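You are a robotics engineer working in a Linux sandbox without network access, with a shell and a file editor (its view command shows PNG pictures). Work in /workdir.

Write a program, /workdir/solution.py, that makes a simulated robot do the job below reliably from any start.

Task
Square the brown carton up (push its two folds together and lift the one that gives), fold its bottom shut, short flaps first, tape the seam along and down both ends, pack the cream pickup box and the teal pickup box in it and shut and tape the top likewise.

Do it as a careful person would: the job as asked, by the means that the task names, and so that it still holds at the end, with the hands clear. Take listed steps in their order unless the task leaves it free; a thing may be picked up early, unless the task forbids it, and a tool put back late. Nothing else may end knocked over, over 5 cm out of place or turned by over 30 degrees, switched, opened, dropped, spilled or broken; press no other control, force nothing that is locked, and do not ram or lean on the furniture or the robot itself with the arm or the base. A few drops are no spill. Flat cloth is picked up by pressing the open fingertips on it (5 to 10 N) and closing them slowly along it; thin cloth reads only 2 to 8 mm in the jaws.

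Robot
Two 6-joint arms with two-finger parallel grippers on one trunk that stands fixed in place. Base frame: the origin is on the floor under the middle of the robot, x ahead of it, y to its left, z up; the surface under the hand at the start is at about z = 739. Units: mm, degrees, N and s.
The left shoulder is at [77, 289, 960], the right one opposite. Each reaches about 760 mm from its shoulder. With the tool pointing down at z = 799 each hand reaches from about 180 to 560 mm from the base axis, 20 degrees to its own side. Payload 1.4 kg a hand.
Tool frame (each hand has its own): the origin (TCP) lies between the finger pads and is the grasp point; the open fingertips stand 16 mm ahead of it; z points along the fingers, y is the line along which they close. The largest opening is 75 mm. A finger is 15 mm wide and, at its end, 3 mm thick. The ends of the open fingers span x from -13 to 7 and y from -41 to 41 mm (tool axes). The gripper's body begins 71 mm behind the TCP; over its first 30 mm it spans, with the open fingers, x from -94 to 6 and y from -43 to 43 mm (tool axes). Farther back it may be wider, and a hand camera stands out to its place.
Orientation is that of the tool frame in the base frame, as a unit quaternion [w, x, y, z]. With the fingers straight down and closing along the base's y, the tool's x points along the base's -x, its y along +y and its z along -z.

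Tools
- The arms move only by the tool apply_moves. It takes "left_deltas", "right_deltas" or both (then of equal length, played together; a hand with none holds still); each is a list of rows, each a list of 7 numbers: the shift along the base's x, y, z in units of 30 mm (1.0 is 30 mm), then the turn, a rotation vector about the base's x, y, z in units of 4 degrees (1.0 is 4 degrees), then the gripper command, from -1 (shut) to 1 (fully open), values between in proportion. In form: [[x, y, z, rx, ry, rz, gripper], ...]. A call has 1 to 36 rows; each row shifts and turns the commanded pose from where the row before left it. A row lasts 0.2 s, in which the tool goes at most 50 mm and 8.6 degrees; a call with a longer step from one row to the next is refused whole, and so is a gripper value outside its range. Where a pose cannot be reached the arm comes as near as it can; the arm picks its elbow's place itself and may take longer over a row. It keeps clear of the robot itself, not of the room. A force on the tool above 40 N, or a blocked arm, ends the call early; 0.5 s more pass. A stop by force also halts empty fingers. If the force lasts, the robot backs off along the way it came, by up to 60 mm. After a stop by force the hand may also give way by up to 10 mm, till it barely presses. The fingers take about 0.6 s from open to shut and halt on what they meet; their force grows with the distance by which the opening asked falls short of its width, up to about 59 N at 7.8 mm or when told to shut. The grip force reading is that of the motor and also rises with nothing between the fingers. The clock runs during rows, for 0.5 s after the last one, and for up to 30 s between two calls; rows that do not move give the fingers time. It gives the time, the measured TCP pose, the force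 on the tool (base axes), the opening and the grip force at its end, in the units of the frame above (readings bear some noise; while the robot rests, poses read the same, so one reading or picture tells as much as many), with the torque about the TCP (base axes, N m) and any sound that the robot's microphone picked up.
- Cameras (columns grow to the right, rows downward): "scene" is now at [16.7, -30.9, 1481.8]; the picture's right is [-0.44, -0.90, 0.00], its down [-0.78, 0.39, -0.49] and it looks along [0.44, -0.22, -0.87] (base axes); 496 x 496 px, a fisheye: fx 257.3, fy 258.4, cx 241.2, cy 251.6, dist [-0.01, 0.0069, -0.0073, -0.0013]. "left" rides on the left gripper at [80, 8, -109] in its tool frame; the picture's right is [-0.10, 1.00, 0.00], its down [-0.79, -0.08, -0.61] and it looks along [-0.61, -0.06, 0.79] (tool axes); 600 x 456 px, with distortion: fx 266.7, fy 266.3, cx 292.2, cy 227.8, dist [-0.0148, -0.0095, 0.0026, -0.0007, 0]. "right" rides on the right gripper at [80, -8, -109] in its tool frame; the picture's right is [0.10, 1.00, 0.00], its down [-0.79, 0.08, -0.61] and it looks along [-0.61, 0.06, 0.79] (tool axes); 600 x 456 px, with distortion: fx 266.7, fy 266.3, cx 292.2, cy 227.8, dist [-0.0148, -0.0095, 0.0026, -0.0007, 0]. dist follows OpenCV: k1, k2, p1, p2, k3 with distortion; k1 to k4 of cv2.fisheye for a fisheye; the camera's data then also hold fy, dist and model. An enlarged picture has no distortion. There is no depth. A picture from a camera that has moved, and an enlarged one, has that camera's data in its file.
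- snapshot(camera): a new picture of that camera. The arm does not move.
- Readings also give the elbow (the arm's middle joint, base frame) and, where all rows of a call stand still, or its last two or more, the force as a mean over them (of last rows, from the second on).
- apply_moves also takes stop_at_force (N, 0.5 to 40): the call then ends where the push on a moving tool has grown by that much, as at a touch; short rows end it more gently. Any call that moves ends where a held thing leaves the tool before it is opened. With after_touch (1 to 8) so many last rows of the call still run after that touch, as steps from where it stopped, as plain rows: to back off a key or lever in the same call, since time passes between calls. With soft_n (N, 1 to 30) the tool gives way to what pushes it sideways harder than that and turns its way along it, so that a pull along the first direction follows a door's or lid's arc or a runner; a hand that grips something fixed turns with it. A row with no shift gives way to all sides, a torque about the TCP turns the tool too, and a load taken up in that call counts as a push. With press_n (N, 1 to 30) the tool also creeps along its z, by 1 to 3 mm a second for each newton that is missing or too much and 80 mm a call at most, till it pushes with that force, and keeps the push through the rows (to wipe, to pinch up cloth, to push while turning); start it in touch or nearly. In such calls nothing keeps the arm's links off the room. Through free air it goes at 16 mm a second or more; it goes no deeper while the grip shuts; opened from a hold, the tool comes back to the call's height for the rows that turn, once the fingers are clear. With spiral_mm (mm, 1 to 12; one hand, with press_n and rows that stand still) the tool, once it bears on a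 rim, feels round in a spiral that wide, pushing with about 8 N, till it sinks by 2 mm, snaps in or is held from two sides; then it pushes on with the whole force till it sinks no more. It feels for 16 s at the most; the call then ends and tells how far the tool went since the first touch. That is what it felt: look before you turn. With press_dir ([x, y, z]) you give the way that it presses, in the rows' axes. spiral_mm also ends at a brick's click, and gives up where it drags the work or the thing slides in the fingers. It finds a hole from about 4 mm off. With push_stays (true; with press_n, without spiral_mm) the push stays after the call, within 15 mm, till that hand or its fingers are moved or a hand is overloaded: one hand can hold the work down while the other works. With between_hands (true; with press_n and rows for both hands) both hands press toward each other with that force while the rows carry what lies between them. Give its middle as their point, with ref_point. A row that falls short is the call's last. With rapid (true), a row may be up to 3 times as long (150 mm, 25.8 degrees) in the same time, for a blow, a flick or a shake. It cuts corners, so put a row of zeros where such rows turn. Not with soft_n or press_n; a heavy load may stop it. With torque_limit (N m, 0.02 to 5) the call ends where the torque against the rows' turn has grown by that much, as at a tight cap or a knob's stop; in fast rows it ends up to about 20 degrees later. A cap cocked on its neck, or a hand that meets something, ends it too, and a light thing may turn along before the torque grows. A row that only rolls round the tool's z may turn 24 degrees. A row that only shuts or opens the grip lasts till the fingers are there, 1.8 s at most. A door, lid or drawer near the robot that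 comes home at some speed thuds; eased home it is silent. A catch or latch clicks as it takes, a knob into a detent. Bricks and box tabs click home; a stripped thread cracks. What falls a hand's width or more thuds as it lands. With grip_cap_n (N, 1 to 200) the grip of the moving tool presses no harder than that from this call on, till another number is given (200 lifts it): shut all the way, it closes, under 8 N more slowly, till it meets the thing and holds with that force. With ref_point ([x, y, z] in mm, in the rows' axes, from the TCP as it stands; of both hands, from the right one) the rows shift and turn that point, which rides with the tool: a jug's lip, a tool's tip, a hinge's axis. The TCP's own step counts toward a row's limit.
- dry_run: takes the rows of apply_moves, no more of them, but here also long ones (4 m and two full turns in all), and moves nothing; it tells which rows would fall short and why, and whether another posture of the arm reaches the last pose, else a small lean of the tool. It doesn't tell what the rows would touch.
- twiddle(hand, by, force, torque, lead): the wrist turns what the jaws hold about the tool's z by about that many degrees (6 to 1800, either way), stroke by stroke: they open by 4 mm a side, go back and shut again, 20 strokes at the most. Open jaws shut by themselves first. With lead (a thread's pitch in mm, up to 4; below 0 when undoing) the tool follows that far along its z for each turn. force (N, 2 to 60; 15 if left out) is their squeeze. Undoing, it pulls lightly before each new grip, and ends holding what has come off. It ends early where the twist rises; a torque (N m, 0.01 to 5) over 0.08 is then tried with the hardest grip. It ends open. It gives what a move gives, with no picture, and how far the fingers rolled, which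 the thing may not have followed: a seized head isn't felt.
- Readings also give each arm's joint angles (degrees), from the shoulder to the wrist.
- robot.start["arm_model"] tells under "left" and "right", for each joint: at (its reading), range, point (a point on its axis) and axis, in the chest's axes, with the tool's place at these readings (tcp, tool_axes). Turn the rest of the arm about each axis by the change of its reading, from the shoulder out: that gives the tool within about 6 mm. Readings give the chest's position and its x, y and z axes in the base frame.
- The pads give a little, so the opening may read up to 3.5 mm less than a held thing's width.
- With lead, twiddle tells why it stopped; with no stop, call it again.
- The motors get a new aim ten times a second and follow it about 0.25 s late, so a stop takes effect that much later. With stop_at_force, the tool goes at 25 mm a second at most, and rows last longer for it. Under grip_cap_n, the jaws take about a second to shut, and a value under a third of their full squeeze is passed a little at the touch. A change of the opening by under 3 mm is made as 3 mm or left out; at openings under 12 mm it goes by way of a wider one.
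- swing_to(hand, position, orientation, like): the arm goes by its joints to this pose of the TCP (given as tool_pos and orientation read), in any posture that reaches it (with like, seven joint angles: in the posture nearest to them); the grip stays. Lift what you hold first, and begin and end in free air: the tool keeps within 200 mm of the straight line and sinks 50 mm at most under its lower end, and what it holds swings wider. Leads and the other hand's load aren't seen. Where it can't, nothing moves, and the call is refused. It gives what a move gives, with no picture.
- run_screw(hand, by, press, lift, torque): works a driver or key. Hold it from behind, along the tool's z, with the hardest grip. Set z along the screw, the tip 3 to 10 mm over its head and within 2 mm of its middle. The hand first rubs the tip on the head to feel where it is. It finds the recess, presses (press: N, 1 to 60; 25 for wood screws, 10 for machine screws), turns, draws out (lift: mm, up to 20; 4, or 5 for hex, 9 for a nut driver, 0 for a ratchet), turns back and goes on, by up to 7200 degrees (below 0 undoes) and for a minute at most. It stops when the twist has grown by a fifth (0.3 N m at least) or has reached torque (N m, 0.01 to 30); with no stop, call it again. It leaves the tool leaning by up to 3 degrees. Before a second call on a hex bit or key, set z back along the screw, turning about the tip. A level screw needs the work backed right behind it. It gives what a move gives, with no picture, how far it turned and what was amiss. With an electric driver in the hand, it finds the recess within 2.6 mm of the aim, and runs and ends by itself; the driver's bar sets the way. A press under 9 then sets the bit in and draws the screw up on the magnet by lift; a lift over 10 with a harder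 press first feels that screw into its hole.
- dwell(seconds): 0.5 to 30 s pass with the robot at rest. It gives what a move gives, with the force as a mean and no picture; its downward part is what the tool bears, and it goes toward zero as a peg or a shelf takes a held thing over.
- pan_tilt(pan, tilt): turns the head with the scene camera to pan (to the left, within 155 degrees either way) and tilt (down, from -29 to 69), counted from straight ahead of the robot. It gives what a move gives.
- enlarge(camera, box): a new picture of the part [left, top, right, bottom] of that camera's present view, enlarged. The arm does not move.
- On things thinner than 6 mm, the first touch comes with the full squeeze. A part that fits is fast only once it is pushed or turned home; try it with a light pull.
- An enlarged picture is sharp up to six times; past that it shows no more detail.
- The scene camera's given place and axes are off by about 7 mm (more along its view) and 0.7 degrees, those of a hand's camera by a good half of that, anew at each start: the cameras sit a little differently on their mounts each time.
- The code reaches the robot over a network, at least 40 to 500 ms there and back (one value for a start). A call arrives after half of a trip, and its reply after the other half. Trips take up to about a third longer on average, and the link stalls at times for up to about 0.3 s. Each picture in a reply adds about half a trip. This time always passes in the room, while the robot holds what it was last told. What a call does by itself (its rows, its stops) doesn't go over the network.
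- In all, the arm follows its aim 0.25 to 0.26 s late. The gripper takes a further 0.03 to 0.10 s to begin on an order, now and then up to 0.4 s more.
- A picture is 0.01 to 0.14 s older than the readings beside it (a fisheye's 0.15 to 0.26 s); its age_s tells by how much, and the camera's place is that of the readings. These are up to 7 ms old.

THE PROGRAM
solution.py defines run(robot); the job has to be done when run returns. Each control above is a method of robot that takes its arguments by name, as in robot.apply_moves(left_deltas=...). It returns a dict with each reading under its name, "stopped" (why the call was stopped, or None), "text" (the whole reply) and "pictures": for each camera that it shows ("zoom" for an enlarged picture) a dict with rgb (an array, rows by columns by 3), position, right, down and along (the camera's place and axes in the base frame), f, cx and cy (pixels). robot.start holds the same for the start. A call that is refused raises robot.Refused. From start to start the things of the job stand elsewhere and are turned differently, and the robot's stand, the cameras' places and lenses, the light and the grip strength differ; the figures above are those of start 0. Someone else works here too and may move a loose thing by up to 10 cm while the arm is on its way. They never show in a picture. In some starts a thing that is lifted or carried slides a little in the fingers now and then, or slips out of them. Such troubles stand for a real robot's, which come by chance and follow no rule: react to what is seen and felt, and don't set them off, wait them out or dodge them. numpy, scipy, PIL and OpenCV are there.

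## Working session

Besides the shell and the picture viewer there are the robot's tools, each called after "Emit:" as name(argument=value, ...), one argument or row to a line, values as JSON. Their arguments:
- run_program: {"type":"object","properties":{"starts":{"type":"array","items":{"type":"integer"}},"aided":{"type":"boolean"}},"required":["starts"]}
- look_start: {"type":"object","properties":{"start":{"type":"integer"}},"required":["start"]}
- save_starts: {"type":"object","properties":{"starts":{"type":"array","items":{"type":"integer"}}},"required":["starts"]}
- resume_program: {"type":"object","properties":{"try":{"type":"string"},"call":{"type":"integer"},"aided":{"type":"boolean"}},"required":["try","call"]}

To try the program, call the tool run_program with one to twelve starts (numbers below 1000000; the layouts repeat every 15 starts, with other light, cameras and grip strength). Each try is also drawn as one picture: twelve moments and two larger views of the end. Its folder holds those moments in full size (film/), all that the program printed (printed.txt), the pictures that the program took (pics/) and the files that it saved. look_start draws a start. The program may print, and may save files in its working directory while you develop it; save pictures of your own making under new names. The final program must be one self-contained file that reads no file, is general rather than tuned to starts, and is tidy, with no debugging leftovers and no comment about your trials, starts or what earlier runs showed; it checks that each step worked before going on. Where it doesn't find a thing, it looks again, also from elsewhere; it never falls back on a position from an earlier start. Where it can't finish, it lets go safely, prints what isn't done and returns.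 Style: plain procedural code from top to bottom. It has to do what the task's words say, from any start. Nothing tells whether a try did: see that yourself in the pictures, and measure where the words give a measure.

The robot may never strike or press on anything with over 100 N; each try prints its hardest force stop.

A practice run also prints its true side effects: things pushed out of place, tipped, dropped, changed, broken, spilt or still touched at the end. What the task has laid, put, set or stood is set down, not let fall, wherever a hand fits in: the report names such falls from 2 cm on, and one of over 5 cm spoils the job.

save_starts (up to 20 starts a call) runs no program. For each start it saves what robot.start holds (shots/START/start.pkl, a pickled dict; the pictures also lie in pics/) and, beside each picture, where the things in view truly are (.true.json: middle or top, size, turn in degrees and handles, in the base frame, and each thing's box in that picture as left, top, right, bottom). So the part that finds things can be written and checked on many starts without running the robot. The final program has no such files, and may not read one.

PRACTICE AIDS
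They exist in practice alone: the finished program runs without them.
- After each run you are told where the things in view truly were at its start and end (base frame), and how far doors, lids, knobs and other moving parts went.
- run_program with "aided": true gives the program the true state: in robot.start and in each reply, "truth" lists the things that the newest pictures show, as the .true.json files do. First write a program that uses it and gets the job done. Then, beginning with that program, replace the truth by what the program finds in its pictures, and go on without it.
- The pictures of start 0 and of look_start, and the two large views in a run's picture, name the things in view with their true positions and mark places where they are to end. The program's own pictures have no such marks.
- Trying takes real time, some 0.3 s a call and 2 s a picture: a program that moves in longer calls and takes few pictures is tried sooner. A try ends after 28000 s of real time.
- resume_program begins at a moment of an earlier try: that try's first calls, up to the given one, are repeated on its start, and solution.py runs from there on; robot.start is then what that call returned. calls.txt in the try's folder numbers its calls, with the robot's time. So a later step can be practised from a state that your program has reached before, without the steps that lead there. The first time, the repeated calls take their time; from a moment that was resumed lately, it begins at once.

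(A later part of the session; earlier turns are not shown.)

```bash
cd /workdir; ls src dev; cat src/a_arm.py
```

```text
dev:
F.pkl
R7.pkl
_res.py
ba0.py
ba1.py
ba2.py
ba3.py
ba4.py
ba5.py
ba6.py
ba7.py
cam.py
crop.py
dbg.py
e1.py
e2.py
e3.py
e4.py
e5.py
e6.py
e7.py
e8.py
e9.py
f1.py
f2.py
f3.py
fake.py
fake2.py
fl.py
g0.py
gen.py
gt.py
gun.py
hm.py
ika.py
kin.py
last.sh
lg.py
lg2.py
lib0.py
longflaps.py
m2.py
mk.sh
mk2.sh
mont.py
off.py
off2.py
ov.py
res.py
res2.py
scan.py
scan2.py
scan3.py
shortflaps.py
sq.py
standup.py
sw.py
sw2.py
t1.py
z.py

src:
a_arm.py
b_cam.py
"""Erects a flat carton, tapes its bottom, packs two boxes in it and tapes its top.

Units are mm, degrees, N and s. Poses are true poses in the base frame unless they are called readings.
"""
import cv2
import numpy as np
from scipy.spatial.transform import Rotation

X, Y, Z = np.eye(3)
HANDS = ("left", "right")
SIDE = {"left": 1, "right": -1}

# Joints: azimuth, shoulder, elbow, wrist pitch, wrist yaw, roll.
LOW = np.array([-140, -88, 16, -88, -88, -118.0])
HIGH = np.array([140, 118, 175, 88, 88, 118.0])
GIVE = np.degrees(1 / np.array([80, 80, 80, 10, 10, 10.0]))   # degrees per N m
STICTION = np.array([0.28, 0.7, 0.55, 0.43, 0.5, 0.38])       # degrees by which a joint trails its command
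WRIST = np.array([-44, 0, -166.3])                            # in the tool frame
TIP = np.array([-3, 0, 16.0])
NO_PUSH = np.zeros(6)

world = {}
arms = {}


class Failed(Exception):
    """A step could not be done."""


# ---------------------------------------------------------------- geometry

def unit(v):
    v = np.asarray(v, float)
    return v / np.linalg.norm(v, axis=-1, keepdims=True)


def norm(v):
    return np.linalg.norm(v, axis=-1)


def sin(a):
    return np.sin(np.radians(a))


def cos(a):
    return np.cos(np.radians(a))


def wrap(a, period=360):
    return (a + period / 2) % period - period / 2


def heading(a):
    return np.array([cos(a), sin(a), 0.0])


def azimuth(v):
    return float(np.degrees(np.arctan2(v[1], v[0])))


def turn(vector):
    return Rotation.from_rotvec(np.radians(vector)).as_matrix()


def turn_of(matrix):
    return np.degrees(Rotation.from_matrix(matrix).as_rotvec())


def frame(z, x):
    """Tool axes with the fingers along z and the camera toward x."""
    z = unit(z)
    x = unit(x - z * (x @ z))
    return np.column_stack([x, np.cross(z, x), z])


def leaning(toward, tilt):
    """Tool axes with the fingers tilted from straight down toward a level direction, the camera underneath."""
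    return frame(toward * sin(tilt) - Z * cos(tilt), -toward * cos(tilt) - Z * sin(tilt))


# ---------------------------------------------------------------- the arms' model

def forward(hand, q):
    """The tool's position and axes, and a point and the axis of each joint."""
    base = world["chest"] + [60, 300 * SIDE[hand], 0]
    out, across = heading(q[0]), heading(q[0] + 90)
    bend, pitch = q[1] + q[2], q[1] + q[2] + q[3] - 90
    shoulder = base + 20 * out
    elbow = shoulder + 264 * (out * sin(q[1]) + Z * cos(q[1]))
    forearm = elbow + out * (245 * sin(bend) - 60 * cos(bend)) + Z * (245 * cos(bend) + 60 * sin(bend))
    ahead, up = out * cos(pitch) - Z * sin(pitch), out * sin(pitch) + Z * cos(pitch)
    wrist = forearm + 74 * ahead
    z, side = ahead * cos(q[4]) + across * sin(q[4]), across * cos(q[4]) - ahead * sin(q[4])
    axes = np.column_stack([side * sin(q[5]) - up * cos(q[5]), side * cos(q[5]) + up * sin(q[5]), z])
    return (wrist - axes @ WRIST, axes, np.array([base, shoulder, elbow, forearm, wrist, wrist]),
            np.array([Z, across, across, across, up, z]))


def inverse(hand, p, axes):
    """The joint angles for a pose, and how far they are from their limits (below 0: out of reach)."""
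    wrist = p + axes @ WRIST - world["chest"] - [60, 300 * SIDE[hand], 0]
    az = azimuth(wrist)
    local = turn(-az * Z) @ axes
    yaw = np.degrees(np.arcsin(np.clip(local[1, 2], -1, 1)))
    pitch = np.degrees(np.arctan2(-local[2, 2], local[0, 2]))
    x = (turn(pitch * Y) @ turn(yaw * Z)).T @ local[:, 0]
    r, height = np.hypot(wrist[0], wrist[1]) - 20 - 74 * cos(pitch), wrist[2] + 74 * sin(pitch)
    upper, lower = 264, np.hypot(245, 60)
    d = np.clip(np.hypot(r, height), 30, upper + lower - 1)
    shoulder = np.degrees(np.arctan2(r, height) - np.arccos((upper ** 2 + d * d - lower ** 2) / (2 * upper * d)))
    elbow = 180 + np.degrees(np.arctan2(60, 245) - np.arccos((upper ** 2 + lower ** 2 - d * d) / (2 * upper * lower)))
    q = np.array([az, shoulder, elbow, wrap(pitch + 90 - shoulder - elbow), yaw, np.degrees(np.arctan2(x[1], -x[2]))])
    beyond = np.hypot(r, height) - d
    return q, -beyond if beyond > 0 else min((q - LOW).min(), (HIGH - q).min())


def torques(hand, q, push):
    """The joint torques that the arm's weight puts on it, and those that a push and the load in the hand call for."""
    p, axes, points, pins = forward(hand, q)
    masses = [((points[1] + points[2]) / 2, 12, 1), ((points[2] + points[3]) / 2, 9, 2), (points[4], 4, 3),
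              (p + axes @ [-44, 0, -130], 3.5, 4), (p + axes @ [-35, 0, -80], 6, 5)]
    levers = np.cross(pins, Z)
    own = sum(((at - points) * levers).sum(1) * weight * (np.arange(6) <= link) for at, weight, link in masses)
    weight, at = arms[hand]["load"]
    asked = np.cross(pins, p - points) @ push[:3] + pins @ push[3:] - ((p + axes @ at - points) * levers).sum(1) * weight
    return own / 1000, asked / 1000


def flex(torque):
    """How far the links lie past their motors under these torques."""
    return 0.07 * GIVE * torque + 0.17 * np.tanh(torque / 0.15)


def reading(hand):
    w, x, y, z = world["reply"][hand + "_orientation"]
    return np.array(world["reply"][hand + "_tool_pos"], float), Rotation.from_quat([x, y, z, w]).as_matrix()


def gap(hand):
    return world["reply"][hand + "_finger_gap"]


def strain(hand):
    """The torques that the soft joints bear, told from how far they stand off their commands."""
    arm = arms[hand]
    return (inverse(hand, *arm["command"])[0] - inverse(hand, *reading(hand))[0] - arm["lag"]) / GIVE


def where(hand, at=None):
    """The tool's true pose, or the true place of a point of it."""
    q = inverse(hand, *reading(hand))[0]
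    p, axes = forward(hand, q + arms[hand]["offset"] + flex(torques(hand, q, NO_PUSH)[0] - strain(hand)))[:2]
    p = p + arms[hand]["stand"]
    return (p, axes) if at is None else p + axes @ at


def pushing(hand, at=TIP):
    """The force with which a point of the tool presses on something."""
    q = inverse(hand, *reading(hand))[0]
    p, axes, points, pins = forward(hand, q)
    trust = GIVE / STICTION
    levers = np.cross(pins, p + axes @ at - points) / 1000
    return np.linalg.lstsq(levers * trust[:, None], (strain(hand) - torques(hand, q, NO_PUSH)[1]) * trust, rcond=None)[0]


# ---------------------------------------------------------------- moving

def aim(place, axes, opening=None, force=(0, 0, 0), at=TIP):
    """A waypoint: the tool's point `at` is at `place` and presses with `force`; the jaws stand `opening` apart."""
    lever = axes @ at
    return np.asarray(place, float) - lever, axes, opening, np.r_[force, np.cross(lever, force)]


def shifted(hand, shift=(0, 0, 0), opening=None):
    """A waypoint without a push, beside the last one."""
    p, axes = arms[hand]["goal"][:2]
    return p + shift, axes, opening, NO_PUSH


def margin(hand, waypoints):
    return min(inverse(hand, *w[:2])[1] for w in waypoints)


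def command_for(hand, p, axes, push, held_strain):
    """The command that brings the tool truly to a pose, allowing for offsets, softness and friction."""
    arm = arms[hand]
    q = inverse(hand, p - arm["stand"], axes)[0]
    own, asked = torques(hand, q, push)
    if held_strain is not None:
        asked = held_strain
    motor = q - arm["offset"] - flex(own - asked)
    arm["lag"] = np.clip(arm["lag"] + 2 * (motor - arm["motor"]), -STICTION, STICTION)
    arm["motor"] = motor
    return forward(hand, np.clip(motor + GIVE * asked + arm["lag"], LOW + 1, HIGH - 1))[:2]


def send(rows):
    """Plays rows of apply_moves. Returns whether all of them ran."""
    for first in range(0, len(next(iter(rows.values()))), 36):
        part = {hand: np.array(rows[hand][first:first + 36]) for hand in rows}
        reply = world["reply"] = world["robot"].apply_moves(**{hand + "_deltas": part[hand].tolist() for hand in part})
        cut = bool(reply["stopped"]) or "out of reach" in reply["text"] or "would meet" in reply["text"]
        for hand in part:
            p, axes = arms[hand]["command"]
            for row in part[hand]:
                p, axes = p + row[:3] * 30, turn(row[3:6] * 4) @ axes
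            arms[hand]["command"] = p, axes
            if cut:
                take_stock(hand)
        if cut:
            return False
    return True


def take_stock(hand):
    """Starts the bookkeeping of a hand afresh from its readings."""
    arm = arms[hand]
    arm.update(command=reading(hand), lag=np.zeros(6), motor=inverse(hand, *reading(hand))[0])
    arm["goal"] = (*where(hand), arm["goal"][2], NO_PUSH)


def move(left=None, right=None, speed=150, rate=36, firm=0):
    """Takes the hands through waypoints in step. With firm, they keep up the push that they meet, up to that force."""
    paths = {hand: path if isinstance(path, list) else [path] for hand, path in zip(HANDS, (left, right)) if path}
    held = {hand: strain(hand) * min(1, firm / (norm(pushing(hand)) + 0.01)) if firm else None for hand in paths}
    last = {hand: arms[hand]["command"] for hand in paths}
    rows = {hand: [] for hand in paths}
    for i in range(max(len(path) for path in paths.values())):
        legs = {}
        for hand, path in paths.items():
            a, b = arms[hand]["goal"], path[min(i, len(path) - 1)]
            b = arms[hand]["goal"] = (b[0], b[1], a[2] if b[2] is None else b[2], b[3])
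            legs[hand] = a, b, turn_of(b[1] @ a[1].T)
        count = max(1 + int(5 * max(norm(b[0] - a[0]) / speed, norm(twist) / rate)) for a, b, twist in legs.values())
        for s in np.arange(1, count + 1) / count:
            steps = {}
            for hand, (a, b, twist) in legs.items():
                p, axes = command_for(hand, a[0] + s * (b[0] - a[0]), turn(s * twist) @ a[1], a[3] + s * (b[3] - a[3]), held[hand])
                steps[hand] = np.r_[(p - last[hand][0]) / 30, turn_of(axes @ last[hand][1].T) / 4]
                last[hand] = p, axes
            parts = max(1 + int(max(norm(step[:3]) / 1.6, norm(step[3:]) / 2.1)) for step in steps.values())
            for hand, step in steps.items():
                rows[hand] += [np.r_[step / parts, np.clip(legs[hand][1][2] / 37.5 - 1, -1, 1)]] * parts
    return send(rows)


def move_both(pairs, **how):
    return move([pair[0] for pair in pairs], [pair[1] for pair in pairs], **how)


def by_joints(hand, waypoint):
    """Waypoints that lead from the last one to this one with all joints turning evenly."""
    a, b = inverse(hand, *arms[hand]["goal"][:2])[0], inverse(hand, *waypoint[:2])[0]
    return [(*forward(hand, a + (b - a) * s)[:2], waypoint[2], NO_PUSH) for s in (0.2, 0.4, 0.6, 0.8)] + [waypoint]


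def posture(hand, q, opening=0):
    """The waypoint at the left arm's joint angles q, mirrored for the right arm."""
    side = SIDE[hand]
    return (*forward(hand, np.array(q, float) * [side, 1, 1, 1, side, side])[:2], opening, NO_PUSH)


def park(*hands):
    """Takes hands that are in free air out to the sides, and corrects the bookkeeping of their commands there."""
    move(**{hand: by_joints(hand, posture(hand, (30, 10, 80, 70, 0, 0), None)) for hand in hands}, speed=220, rate=42)
    for hand in hands:
        arm = arms[hand]
        (p, axes), (due, due_axes) = reading(hand), forward(hand, arm["motor"])[:2]
        if norm(p - due) > 4 or norm(turn_of(axes @ due_axes.T)) > 1.2:
            arm["command"] = arm["command"][0] + p - due, axes @ due_axes.T @ arm["command"][1]


def wait(seconds):
    world["reply"] = world["robot"].dwell(seconds=seconds)


def set_up(robot):
    world.update(robot=robot, reply=robot.start, chest=np.array(robot.start["chest position"], float))
    for hand in HANDS:
        arms[hand] = {"offset": np.zeros(6), "mount": np.zeros(6), "stand": np.zeros(3), "load": (0, TIP),
                      "goal": (None, None, gap(hand))}
        take_stock(hand)
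```

```bash
cd /workdir; cat src/b_cam.py; cat dev/ba7.py; cat dev/z.py; cat dev/mk2.sh; cat dev/res2.py
```

```text
# ---------------------------------------------------------------- cameras

def picture(reply):
    """The one picture of a reply, with its camera as given."""
    given = next(iter(reply["pictures"].values()))
    u, _, v = np.linalg.svd(np.column_stack([given["right"], given["down"], given["along"]]))
    return {"rgb": np.ascontiguousarray(given["rgb"]), "place": np.array(given["position"], float), "axes": u @ v,
            "focal": np.array([given["f"], given.get("fy", given["f"])]), "middle": np.array([given["cx"], given["cy"]]),
            "model": given.get("model"), "dist": given.get("dist")}


def project(pic, points):
    local = (points - pic["place"]) @ pic["axes"]
    x, y, z = local[..., 0], local[..., 1], local[..., 2]
    if pic["model"] == "fisheye":
        r = np.hypot(x, y) + 1e-9
        angle = np.arctan2(r, z)
        scale = angle * np.polyval([*pic["dist"][::-1], 1], angle ** 2) / r
        x, y = x * scale, y * scale
    else:
        x, y = x / np.maximum(z, 1e-3), y / np.maximum(z, 1e-3)
        if pic["model"] == "radial":
            k1, k2, p1, p2, k3 = pic["dist"]
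            r2 = np.minimum(x * x + y * y, 3)
            scale = np.polyval([k3, k2, k1, 1], r2)
            x, y = x * scale + 2 * p1 * x * y + p2 * (r2 + 2 * x * x), y * scale + p1 * (r2 + 2 * y * y) + 2 * p2 * x * y
    return np.stack([x, y], -1) * pic["focal"] + pic["middle"]


def sample(image, pixels):
    pixels = pixels.astype(np.float32)
    return cv2.remap(image, pixels[..., 0], pixels[..., 1], cv2.INTER_LINEAR)


def sheet(corner, across, down, width, height):
    """A grid of points on a plane."""
    return corner + np.arange(width)[None, :, None] * across + np.arange(height)[:, None, None] * down


def head_corrected(pic, error):
    return {**pic, "place": pic["place"] + error[:3], "axes": turn(error[3:]) @ pic["axes"]}


def hand_corrected(pic, offset, mount):
    """A hand's picture with its camera put where it truly was."""
    hand, q = pic["hand"], pic["joints"]
    (p0, axes0), (p1, axes1) = forward(hand, q)[:2], forward(hand, q + offset + pic["flex"])[:2]
    return {**pic, "place": p1 + axes1 @ (axes0.T @ (pic["place"] - p0) + mount[:3]),
            "axes": axes1 @ turn(mount[3:]) @ axes0.T @ pic["axes"]}


def look(at, radius):
    """An enlarged picture from the head of what lies within a radius of a place."""
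    wide = world["wide"]
    half = np.degrees(np.arctan(radius / norm(at - wide["place"]))) * np.radians(wide["focal"][0])
    middle = np.clip(project(wide, np.array(at, float)), half, wide["rgb"].shape[0] - half - 1)
    box = np.r_[middle - half, middle + half].astype(int).tolist()
    return head_corrected(picture(world["robot"].enlarge(camera="scene", box=box)), world["head error"])


def look_from(hand):
    q = inverse(hand, *reading(hand))[0]
    pic = {**picture(world["robot"].snapshot(camera=hand)), "hand": hand, "joints": q,
           "flex": flex(torques(hand, q, NO_PUSH)[0] - strain(hand)) - [0.16 * arms[hand]["lag"][0] / STICTION[0], 0, 0, 0, 0, 0]}
    return pic


# ---------------------------------------------------------------- calibration

def features(pic, plane):
    """Upright SIFT features of a picture laid on a plane: their places on it, their pixels and their descriptors."""
    pixels = project(pic, sheet(*plane))
    grey = cv2.cvtColor(pic["rgb"], cv2.COLOR_RGB2GRAY)
    free = np.full(grey.shape, 255, np.uint8)
    if "hand" in pic:
        cv2.fillPoly(free, [np.array([(290, 180), (390, 320), (470, 330), (470, 456), (110, 456), (110, 330), (190, 320)])], 0)
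    flat, sift = sample(grey, pixels), cv2.SIFT_create(contrastThreshold=0.02)
    found = sift.detect(flat, cv2.erode(sample(free, pixels), np.ones((9, 9), np.uint8)))
    found = list({k.pt: cv2.KeyPoint(*k.pt, k.size, 0, k.response, k.octave) for k in found if k.size < 20}.values())
    if not found:
        return np.zeros((0, 3)), np.zeros((0, 2)), np.zeros((0, 128))
    found, descriptors = sift.compute(flat, found)
    places = plane[0] + np.array([k.pt for k in found]) @ np.array(plane[1:3])
    return places, project(pic, places), descriptors


def match(heads, views):
    """Features of the head's pictures, and their sightings in the hands' pictures as (view, feature, column, row)."""
    slope = unit([0.25, 0, 1])
    planes = [(np.array([800, 600, 750.0]), -Y, -X, 1300, 650), (np.array([620, 350, 740]) + slope * 380, -Y, -slope, 700, 480)]
    eye, points, sightings = heads[0]["place"], [], []
    for plane in planes:
        places, _, known = (np.vstack(part) for part in zip(*(features(pic, plane) for pic in heads)))
        for i, view in enumerate(views):
            seen, pixels, descriptors = features(view, plane)
            unlike = np.sqrt(np.maximum(0, (descriptors ** 2).sum(1)[:, None] + (known ** 2).sum(1) - 2 * descriptors @ known.T))
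            off_plane = abs(unit(seen - view["place"]) @ unit(np.cross(places - eye, view["place"] - eye)).T)
            unlike[(off_plane > 0.16) | (norm(seen[:, None] - places) > 170)] = 1e4
            for row, pixel in zip(unlike, pixels):
                j = row.argmin()
                if row[j] < 230 and row[j] < 0.75 * row[norm(places - places[j]) > 4].min():
                    sightings.append((i, len(points) + j, *pixel))
        points += list(places)
    return np.array(points), np.array(sightings)


def adjust(eye, views, points, sightings):
    """Fits joint offsets, camera mounts and feature depths to the sightings. Returns the errors and the sure features."""
    view = sightings[:, 0].astype(int)
    used, point = np.unique(sightings[:, 1].astype(int), return_inverse=True)
    rays, guess = unit(points[used] - eye), norm(points[used] - eye)
    spread = np.array(([1.5, 0.4, 0.4, 2, 2, 2] + [2.3] * 3 + [0.23] * 3) * 2 + [5, 4, 6] + [0.5] * 3)

    def places(errors, depth):
        return eye + errors[24:27] + rays @ turn(errors[27:]).T * depth[:, None]

    def misses(errors, depth):
        spots, result = places(errors, depth), np.zeros((len(view), 2))
        for i, pic in enumerate(views):
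            own = errors[12 * HANDS.index(pic["hand"]):]
            result[view == i] = project(hand_corrected(pic, own[:6], own[6:12]), spots[point[view == i]])
        return np.clip(result - sightings[:, 2:], -300, 300)

    errors, depth = np.zeros(30), guess.copy()
    for scale in np.repeat([25, 10, 4, 2, 1.2], 4):
        miss = misses(errors, depth)
        weight = 1 / (1 + (norm(miss) / scale) ** 2) ** 2 / scale ** 2
        weight *= np.minimum(1, 25 / (np.bincount(view, weight) * scale ** 2 + 1))[view]
        by_error = np.stack([(misses(errors + step * 1e-3, depth) - miss) * 1e3 for step in np.eye(30)], -1)
        by_depth = (misses(errors, depth + 1e-3) - miss) * 1e3
        link = np.zeros((len(depth), 30))
        np.add.at(link, point, np.einsum("n,nki,nk->ni", weight, by_error, by_depth))
        firmness = np.bincount(point, weight * (by_depth ** 2).sum(1)) + 1e-5
        pull = np.bincount(point, weight * (by_depth * miss).sum(1)) + 1e-5 * (depth - guess)
        normal = np.einsum("n,nki,nkj->ij", weight, by_error, by_error) + np.diag(spread ** -2.0) - link.T @ (link / firmness[:, None])
        slope = np.einsum("n,nki,nk->i", weight, by_error, miss) + errors / spread ** 2 - link.T @ (pull / firmness)
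        step = -np.linalg.solve(normal, slope)
        errors, depth = errors + step, depth + np.clip(-(pull + link @ step) / firmness, -60, 60)
    good = norm(misses(errors, depth)) < 2
    return errors, places(errors, depth)[np.bincount(point, good) >= 2], np.bincount(view, good, len(views))


SURVEY = [(-6, 19, 95, 65, -16, -5), (-29, 24, 90, 68, -10, -11), (-21, 26, 104, 50, -28, 22), (-15, 22, 79, 80, 17, 70),
          (-20, 20, 106, 50, 9, 93), (-35, 1, 119, 27, 33, 62), (-13, 7, 129, 26, -6, -19), (-14, 32, 101, 58, -13, -46),
          (-7, 16, 112, 41, -48, -69), (0, 5, 129, 15, -46, -67)]


def calibrate():
    """Finds the joints' offsets and the cameras' true places from what all three cameras see of the table."""
    world["robot"].pan_tilt(pan=0, tilt=62)
    park(*HANDS)
    world.update({"wide": picture(world["robot"].snapshot(camera="scene")), "head error": np.zeros(6)})
    heads = [look(np.array([540, y, 780]), 340) for y in (200, -220)]
    views = []
    for q in SURVEY:
        move(**{hand: by_joints(hand, posture(hand, q)) for hand in HANDS}, speed=220, rate=42)
        wait(0.5)
        views += [look_from(hand) for hand in HANDS]
    park(*HANDS)
    errors, world["cloud"], counts = adjust(heads[0]["place"], views, *match(heads, views))
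    for i, hand in enumerate(HANDS):
        if (counts[i::2] >= 8).sum() < 4:
            raise Failed("the %s hand's camera could not be matched to the head's" % hand)
        arms[hand].update(offset=errors[12 * i:12 * i + 6], mount=errors[12 * i + 6:12 * i + 12])
        arms[hand]["goal"] = (*where(hand), 0, NO_PUSH)
    world["head error"] = errors[24:]
    world["wide"] = head_corrected(world["wide"], errors[24:])


__name__='x'; exec(open('ba6.py').read()); import itertools
def cam2(p,d,i):
    c=cam(p,d,i); h=p['hand'][0]; return {**c,'place':c['place']+d['b'+h]}
def check(s,d):
    st=pickle.load(open('/workdir/shots/%s/start.pkl'%s,'rb')); world['reply']=st; o=[]
    for c in ('left','right','scene'):
        p=picture({'pictures':{c:st['pictures'][c]}})
        if c=='scene': pc=head_corrected(p,d['head'])
        else:
            q=inverse(c,*reading(c))[0]; p.update(hand=c,joints=q,flex=flex(torques(c,q,NO_PUSH)[0])); pc=cam2(p,d,-1)
        for t in json.load(open('/workdir/shots/%s/pics/000_%s.true.json'%(s,c)))['things']:
            if 'box' in t and 'teal' in t['name']:
                u=project(pc,np.array(t['centre'])+(np.array(list(itertools.product((-.5,.5),repeat=3)))*t['size'])@turn(Z*t['yaw']).T); o+=[c,((u.min(0)+u.max(0)-t['box'][:2]-t['box'][2:])/2).round(1)]
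    print('     check',*o)
B2={**B,'ol':[1,.7,.7,2,2,2],'or':[1,.7,.7,2,2,2],'bl':[7]*3,'br':[7]*3}
R={}
for s in ('7','13','2'):
    for x in ({},{'flex':[.5]*6}):
        print(s,end=''); d,P,n,sd,_=ba(s,{**B2,**x},cam2); print('   ',*[y for k,v in d.items() if k[0]!='m' for y in (k,v.round(1))]); check(s,d); R[s,len(x)]=d,P,n
        Q=P[(n>=2)&(abs(P[:,2]-DATA[s][4][0])<14)]; print('     table',DATA[s][4],len(Q),np.percentile(Q[:,2],[10,30,50,70,90]))
pickle.dump(R,open('R7.pkl','wb'))
import pickle,copy,sys,traceback
np.set_printoptions(precision=1,suppress=True,linewidth=200)
LOG=[]; TR={}; PICS=[]
def _log():
    LOG.append((world['reply']['time'],copy.deepcopy(arms),copy.deepcopy({k:({**v,'rgb':np.zeros((496,1,1),np.uint8)} if k=='wide' else v) for k,v in world.items() if k not in('robot','reply','cloud')}),{k:v for k,v in world['reply'].items() if k not in('pictures','truth')}))
_send=send
def send(rows):
    ok=_send(rows); _log()
    for l in world['reply']['text'].split('\n'):
        if 'short' in l or 'sound' in l or 'heard' in l or 'stopped' in l: print('  !!',l[:170])
    return ok
_move=move
def move(left=None,right=None,**k):
    for h,p in zip(HANDS,(left,right)):
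        if p:
            a=arms[h]['goal']; w=(99,)
            for i,b in enumerate(p if isinstance(p,list) else [p]):
                for s in (.5,1):
                    q,m=inverse(h,a[0]+s*(b[0]-a[0]),turn(s*turn_of(b[1]@a[1].T))@a[1])
                    if m<w[0]: w=(round(float(m)),h,i,q.round())
                a=b
            if w[0]<2: print('!!! reach',w,[(f.name,f.lineno) for f in traceback.extract_stack()[-3:-1]])
    return _move(left,right,**k)
_picture=picture
def picture(r):
    t=r.get('truth')
    if t is not None:
        world['seen']={x['name'].replace('brown carton ',''):x for x in t}; TR.update(world['seen'])
    return _picture(r)
_look=look
def look(at,radius):
    p=_look(at,radius); PICS.append({**p,'truth':world.get('seen'),'time':world['reply']['time'],'hands':{h:(*where(h),gap(h)) for h in HANDS},'by':traceback.extract_stack()[-2].name}); return p
def truth(tag,at,radius=200):
    look(at,radius); N=world.get('seen',{})
    s=' '.join('%s=%.0f'%(''.join(w[0] for w in k.split()),v['now']) for k,v in sorted(N.items()) if 'now' in v and abs(v['now'])>2.5 and k not in('back wall','right wall'))
    c=N.get('brown carton'); print('  T',tag,s,('C %s yaw %s tilt %s'%(np.array(c['centre'],int),c.get('yaw'),c.get('tilt')) if c else ''))
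def show(*hs,at=TIP): print('t%.0f'%world['reply']['time'],*[x for h in hs or HANDS for x in (h[0],where(h,at).round(),pushing(h,at).round())],end='')
def resume(robot):
    set_up(robot); arms.update(RES[1]); world.update(RES[2])
    if 'wide' not in world: world['wide']=head_corrected(picture(robot.snapshot(camera='scene')),world['head error'])
def run(robot):
    try: main(robot)
    finally: pickle.dump(LOG,open('log2.pkl','wb')); pickle.dump(PICS,open('pics.pkl','wb'))
#!/bin/bash
cd /workdir/dev; cat ../src/[a-y]_*.py z.py _res.py "$@" > ../solution.py; python3 -m py_compile ../solution.py
exec(open('/workdir/dev/off2.py').read())
import os
d=glob.glob('/workdir/runs/%s*'%sys.argv[1])[0]; n=int(sys.argv[2])
t=[float(l.split()[1]) for l in open(d+'/calls.txt') if l.split() and l.split()[0]==str(n)][0]
if os.path.exists(d+'/log2.pkl'): L=[l for l in pickle.load(open(d+'/log2.pkl','rb')) if l[0]<=t+.11][-1][:3]; L[2].pop('seen',0)
else:
    l=[l for l in pickle.load(open(d+'/log.pkl','rb')) if l[1]['time']<=t+.11][-1]; e=pickle.load(open('/workdir/dev/F.pkl','rb'))['7'][0]; world['reply']=l[1]
    for i,h in enumerate(HANDS):
        arms[h].update(offset=e[12*i:][:6],mount=e[12*i:][6:12],goal=(0,0,float((l[0][h][2]+1)*37.5))); take_stock(h); arms[h]['command']=tuple(l[0][h][:2])
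    L=(l[1]['time'],arms,{'head error':e[24:]})
print(d,t,L[0]); open('/workdir/dev/_res.py','w').write('RES=pickle.loads(%r)\n'%pickle.dumps(L))
```

```bash
cd /workdir; cat dev/ba6.py; cat dev/off2.py; cat dev/fake2.py; cat dev/g0.py; cat dev/f1.py; cat dev/m2.py
```

```text
exec(open('/workdir/dev/off2.py').read()); np.set_printoptions(precision=2)
DATA=pickle.load(open('/tmp/DATA.pkl','rb'))
def ba(s,spec,cam,sub=None,sched=(25,10,4,2,1.2),init=None,it=4):
    heads,views,points,sg,zt=DATA[s]; eye=heads[0]['place']
    if sub is not None: sg=sg[np.isin(sg[:,0],sub)]
    view=sg[:,0].astype(int); used,point=np.unique(sg[:,1].astype(int),return_inverse=True)
    rays,guess=unit(points[used]-eye),norm(points[used]-eye)
    spread=np.concatenate([np.array(v,float) for v in spec.values()]); N=len(spread); cut=np.cumsum([len(v) for v in spec.values()])[:-1]
    D=lambda e: dict(zip(spec,np.split(e,cut)))
    ax=unit([cos(62),0,-sin(62)])
    def places(d,depth):
        r=rays
        if 'hf' in d: r=unit(r+d['hf'][0]*.01*(r-np.outer(r@ax,ax)))
        return eye+d['head'][:3]+r@turn(d['head'][3:]).T*depth[:,None]
    sel=[np.nonzero(view==i)[0] for i in range(len(views))]
    def misses(e,depth):
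        d=D(e); sp=places(d,depth); res=np.zeros((len(view),2))
        for i,p in enumerate(views):
            if len(sel[i]): res[sel[i]]=project(cam(p,d,i),sp[point[sel[i]]])
        return np.clip(res-sg[:,2:],-300,300)
    e,depth=np.zeros(N),guess.copy()
    for scale in np.repeat(sched,it):
        miss=misses(e,depth); w=1/(1+(norm(miss)/scale)**2)**2/scale**2; w*=np.minimum(1,25/(np.bincount(view,w)*scale**2+1))[view]
        J=np.stack([(misses(e+st*1e-3,depth)-miss)*1e3 for st in np.eye(N)],-1); Jd=(misses(e,depth+1e-3)-miss)*1e3
        link=np.zeros((len(depth),N)); np.add.at(link,point,np.einsum('n,nki,nk->ni',w,J,Jd))
        fi=np.bincount(point,w*(Jd**2).sum(1))+1e-5; pull=np.bincount(point,w*(Jd*miss).sum(1))+1e-5*(depth-guess)
        Jw=(J*np.sqrt(w)[:,None,None]).reshape(-1,N)
        H=Jw.T@Jw+np.diag(spread**-2.)-link.T@(link/fi[:,None]); g=np.einsum('n,nki,nk->i',w,J,miss)+e/spread**2-link.T@(pull/fi)
        st=-np.linalg.solve(H,g); e,depth=e+st,depth+np.clip(-(pull+link@st)/fi,-60,60)
    m=norm(misses(e,depth)); print(' inl',(m<2).sum(),(m<1).sum(),(m<.5).sum(),'med',np.median(m[m<3]).round(3),'prior',((e/spread)**2).sum().round(1),'/',N)
    return D(e),places(D(e),depth),np.bincount(point,m<2),D(np.sqrt(np.diag(np.linalg.inv(H)))),(view,point,m)
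def cam(p,d,i):
    h=p['hand'][0]; q=p['joints']; off=d['o'+h].copy()
    if 'g'+h in d: off=off+d['g'+h]*np.radians(q-np.array([-17*SIDE[p['hand']],17,105,50,0,0]))
    if 'flex' in d: off=off+d['flex']*p['flex']
    if 'v%d'%i in d: off=off+d['v%d'%i]
    c=hand_corrected(p,off,d['m'+h])
    if 'i'+h in d: k=d['i'+h]; c={**c,'focal':c['focal']*(1+.01*k[0]),'middle':c['middle']+k[1:3],'dist':np.array(c['dist'])+[k[3]*.01,0,0,0,0]}
    if 'l'+h in d:
        pts=forward(p['hand'],q)[2]; c={**c,'place':c['place']+d['l'+h]@unit(np.diff(pts[:5],axis=0))}
    return c
O=[1.5,.4,.4,2,2,2]; M=[2.3]*3+[.23]*3; B={'ol':O,'or':O,'ml':M,'mr':M,'head':[5,4,6,.4,.4,.4]}
if __name__=='__main__':
  for s in sys.argv[1:]:
    for name,x in (('intr',{'il':[1,3,3,1],'ir':[1,3,3,1],'hf':[1]}),('gain',{'gl':[1]*6,'gr':[1]*6}),('links',{'ll':[3]*4,'lr':[3]*4}),('loose',{'ol':[2]*6,'or':[2]*6})):
        print(s,name,end=''); d=ba(s,{**B,**x},cam)[0]; print('   ',*[y for k,v in d.items() for y in (k,v)])
import pickle,sys,glob,json,time
for f in sorted(glob.glob('/workdir/src/[a-y]_*.py')): exec(open(f).read())
np.set_printoptions(precision=1,suppress=True,linewidth=200)
class _R: start=pickle.load(open('/workdir/shots/7/start.pkl','rb'))
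set_up(_R)
import sys,pickle,numpy as np,json,glob,os
g={}; exec(compile(open('/workdir/solution.py').read(),'/workdir/solution.py','exec'),g); os.chdir('/tmp')
st=pickle.load(open('/workdir/shots/7/start.pkl','rb')); st['pictures']={'scene':st['pictures']['scene']}
base={t['name'].replace('brown carton ',''):t for t in json.load(open(glob.glob('/workdir/shots/7/pics/*scene*.true.json')[0]))['things']}
for k,v in (eval(sys.argv[1]) if len(sys.argv)>1 else {}).items(): base.setdefault(k,{'name':k}).update(v)
st['truth']=list(base.values())
class Rb:
    start=st
    def rep(s,**k):
        r=dict(st); r['stopped']=None; r['text']=''
        for h,a in g['arms'].items():
            p,R=g['forward'](h,a['motor'])[:2]; r[h+'_tool_pos']=list(p); r[h+'_orientation']=np.roll(g['Rotation'].from_matrix(R).as_quat(),1)
        return r
    apply_moves=snapshot=enlarge=pan_tilt=dwell=rep
import builtins
g['print']=lambda *a,**k: builtins.print(*a,**k) if a and '!!' in str(a[0]) else None
g['run'](Rb()); print('fake ok')
def flat_back(P,n,F,t=46,d=40):
    R=frame(n*sin(t)-Z*cos(t),Z); return aim(P,R,0,-Z*F,np.array([-13,0,16])+d*unit([-72,0,-81]))
GA=frame(np.array([sin(15),0,-cos(15)]),X); GRIP=np.array([48,0,-8.]); ROL=GA.T@([233,-33,0]-GRIP); COM=GA.T@([100,15,-3]-GRIP)
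def gun(P,s,lean,F=(0,0,0)):
    v=np.cross(Z,s); return aim(P,turn(v*lean)@np.column_stack([-Z,-s,v])@GA,0,np.array(F,float),ROL)
def takegun(H,yaw):
    G=turn(Z*yaw); p=H+G@GRIP; R=G@GA; O=np.zeros(3)
    move(left=by_joints('left',aim(p+Z*110,R,52,at=O))+[aim(p+Z*60,R,52,at=O)]); move(left=aim(p,R,52,at=O),speed=70); truth('grasp',p,150); move(left=[aim(p,R,0,at=O)]*5)
    if gap('left')<15: raise Failed('gap')
    arms['left']['load']=(5.1,COM); move(left=aim(p+Z*170,R,0,at=O),speed=80); print('gap',gap('left'))
def hpic(hand):
    p=look_from(hand); PICS.append({**hand_corrected(p,arms[hand]['offset'],arms[hand]['mount']),'truth':world.get('seen'),'time':world['reply']['time'],'by':hand})
def flat_back(P,n,F,t=46,d=40):
    R=frame(n*sin(t)-Z*cos(t),Z); return aim(P,R,0,-Z*F,np.array([-13,0,16])+d*unit([-72,0,-81]))
def main(robot):
    resume(robot); c=np.array([397,27,899.5]); s=heading(28); v=heading(118)
    def both(x,z,t=52): return [aim(c+n*(x-72)+Z*z,leaning(heading(azimuth(n)+k),t),0) for n,k in((-v,0),(v,-28))]
    def pr(w): show(); truth(w,c)
    move_both([both(-35,95),both(-25,50)])
    for i,w in enumerate(((-12,50),(-5,50),(1,50),(7,50),(13,49),(19,47),(24,44),(29,41),(34,36),(38,31),(42,25,50),(45,19,48),(47,14,46),(48,11,46))):
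        move_both([both(*w)],firm=15,speed=60)
        if i%3==1: pr(w)
    wait(15)
    move_both([both(*w) for w in ((42,25,50),(25,60),(-35,95))],speed=60); pr('rel')
    if min(TR[k+' bottom flap']['now'] for k in('front','back'))<35: return
    c[:2]=(np.array(TR['front bottom flap']['pivot'])+TR['back bottom flap']['pivot'])[:2]/2; print(c); n=heading(115); P=c+s*10
    park('left'); move(right=by_joints('right',flat_back(P+Z*90-v*50,n,0))+[flat_back(P+Z*70,n,0)])
    for z,F in ((45,2),(30,6),(15,10),(3,13),(3,17)):
        move(right=flat_back(P+Z*z,n,F),speed=40); show('right'); truth(F,c)
import sys,pickle,glob,cv2,numpy as np
d=sorted(glob.glob('/workdir/runs/%s*'%sys.argv[1]))[-1]; P=pickle.load(open(d+'/pics.pkl','rb')); cols,w=int(sys.argv[2]),int(sys.argv[3])
I=[int(i) for i in sys.argv[4:]] or range(len(P)); o=[]
for i in I:
    im=cv2.resize(P[i]['rgb'][:,:,::-1],(w,w),interpolation=cv2.INTER_AREA); cv2.putText(im,'%d t%.0f %s'%(i%len(P),P[i]['time'],P[i]['by']),(3,14),0,.5,(0,255,255)); o.append(im)
o+=[o[0]*0]*(-len(o)%cols); cv2.imwrite('/workdir/m.png',np.vstack([np.hstack(o[i:i+cols]) for i in range(0,len(o),cols)])); print(d,len(P))
```

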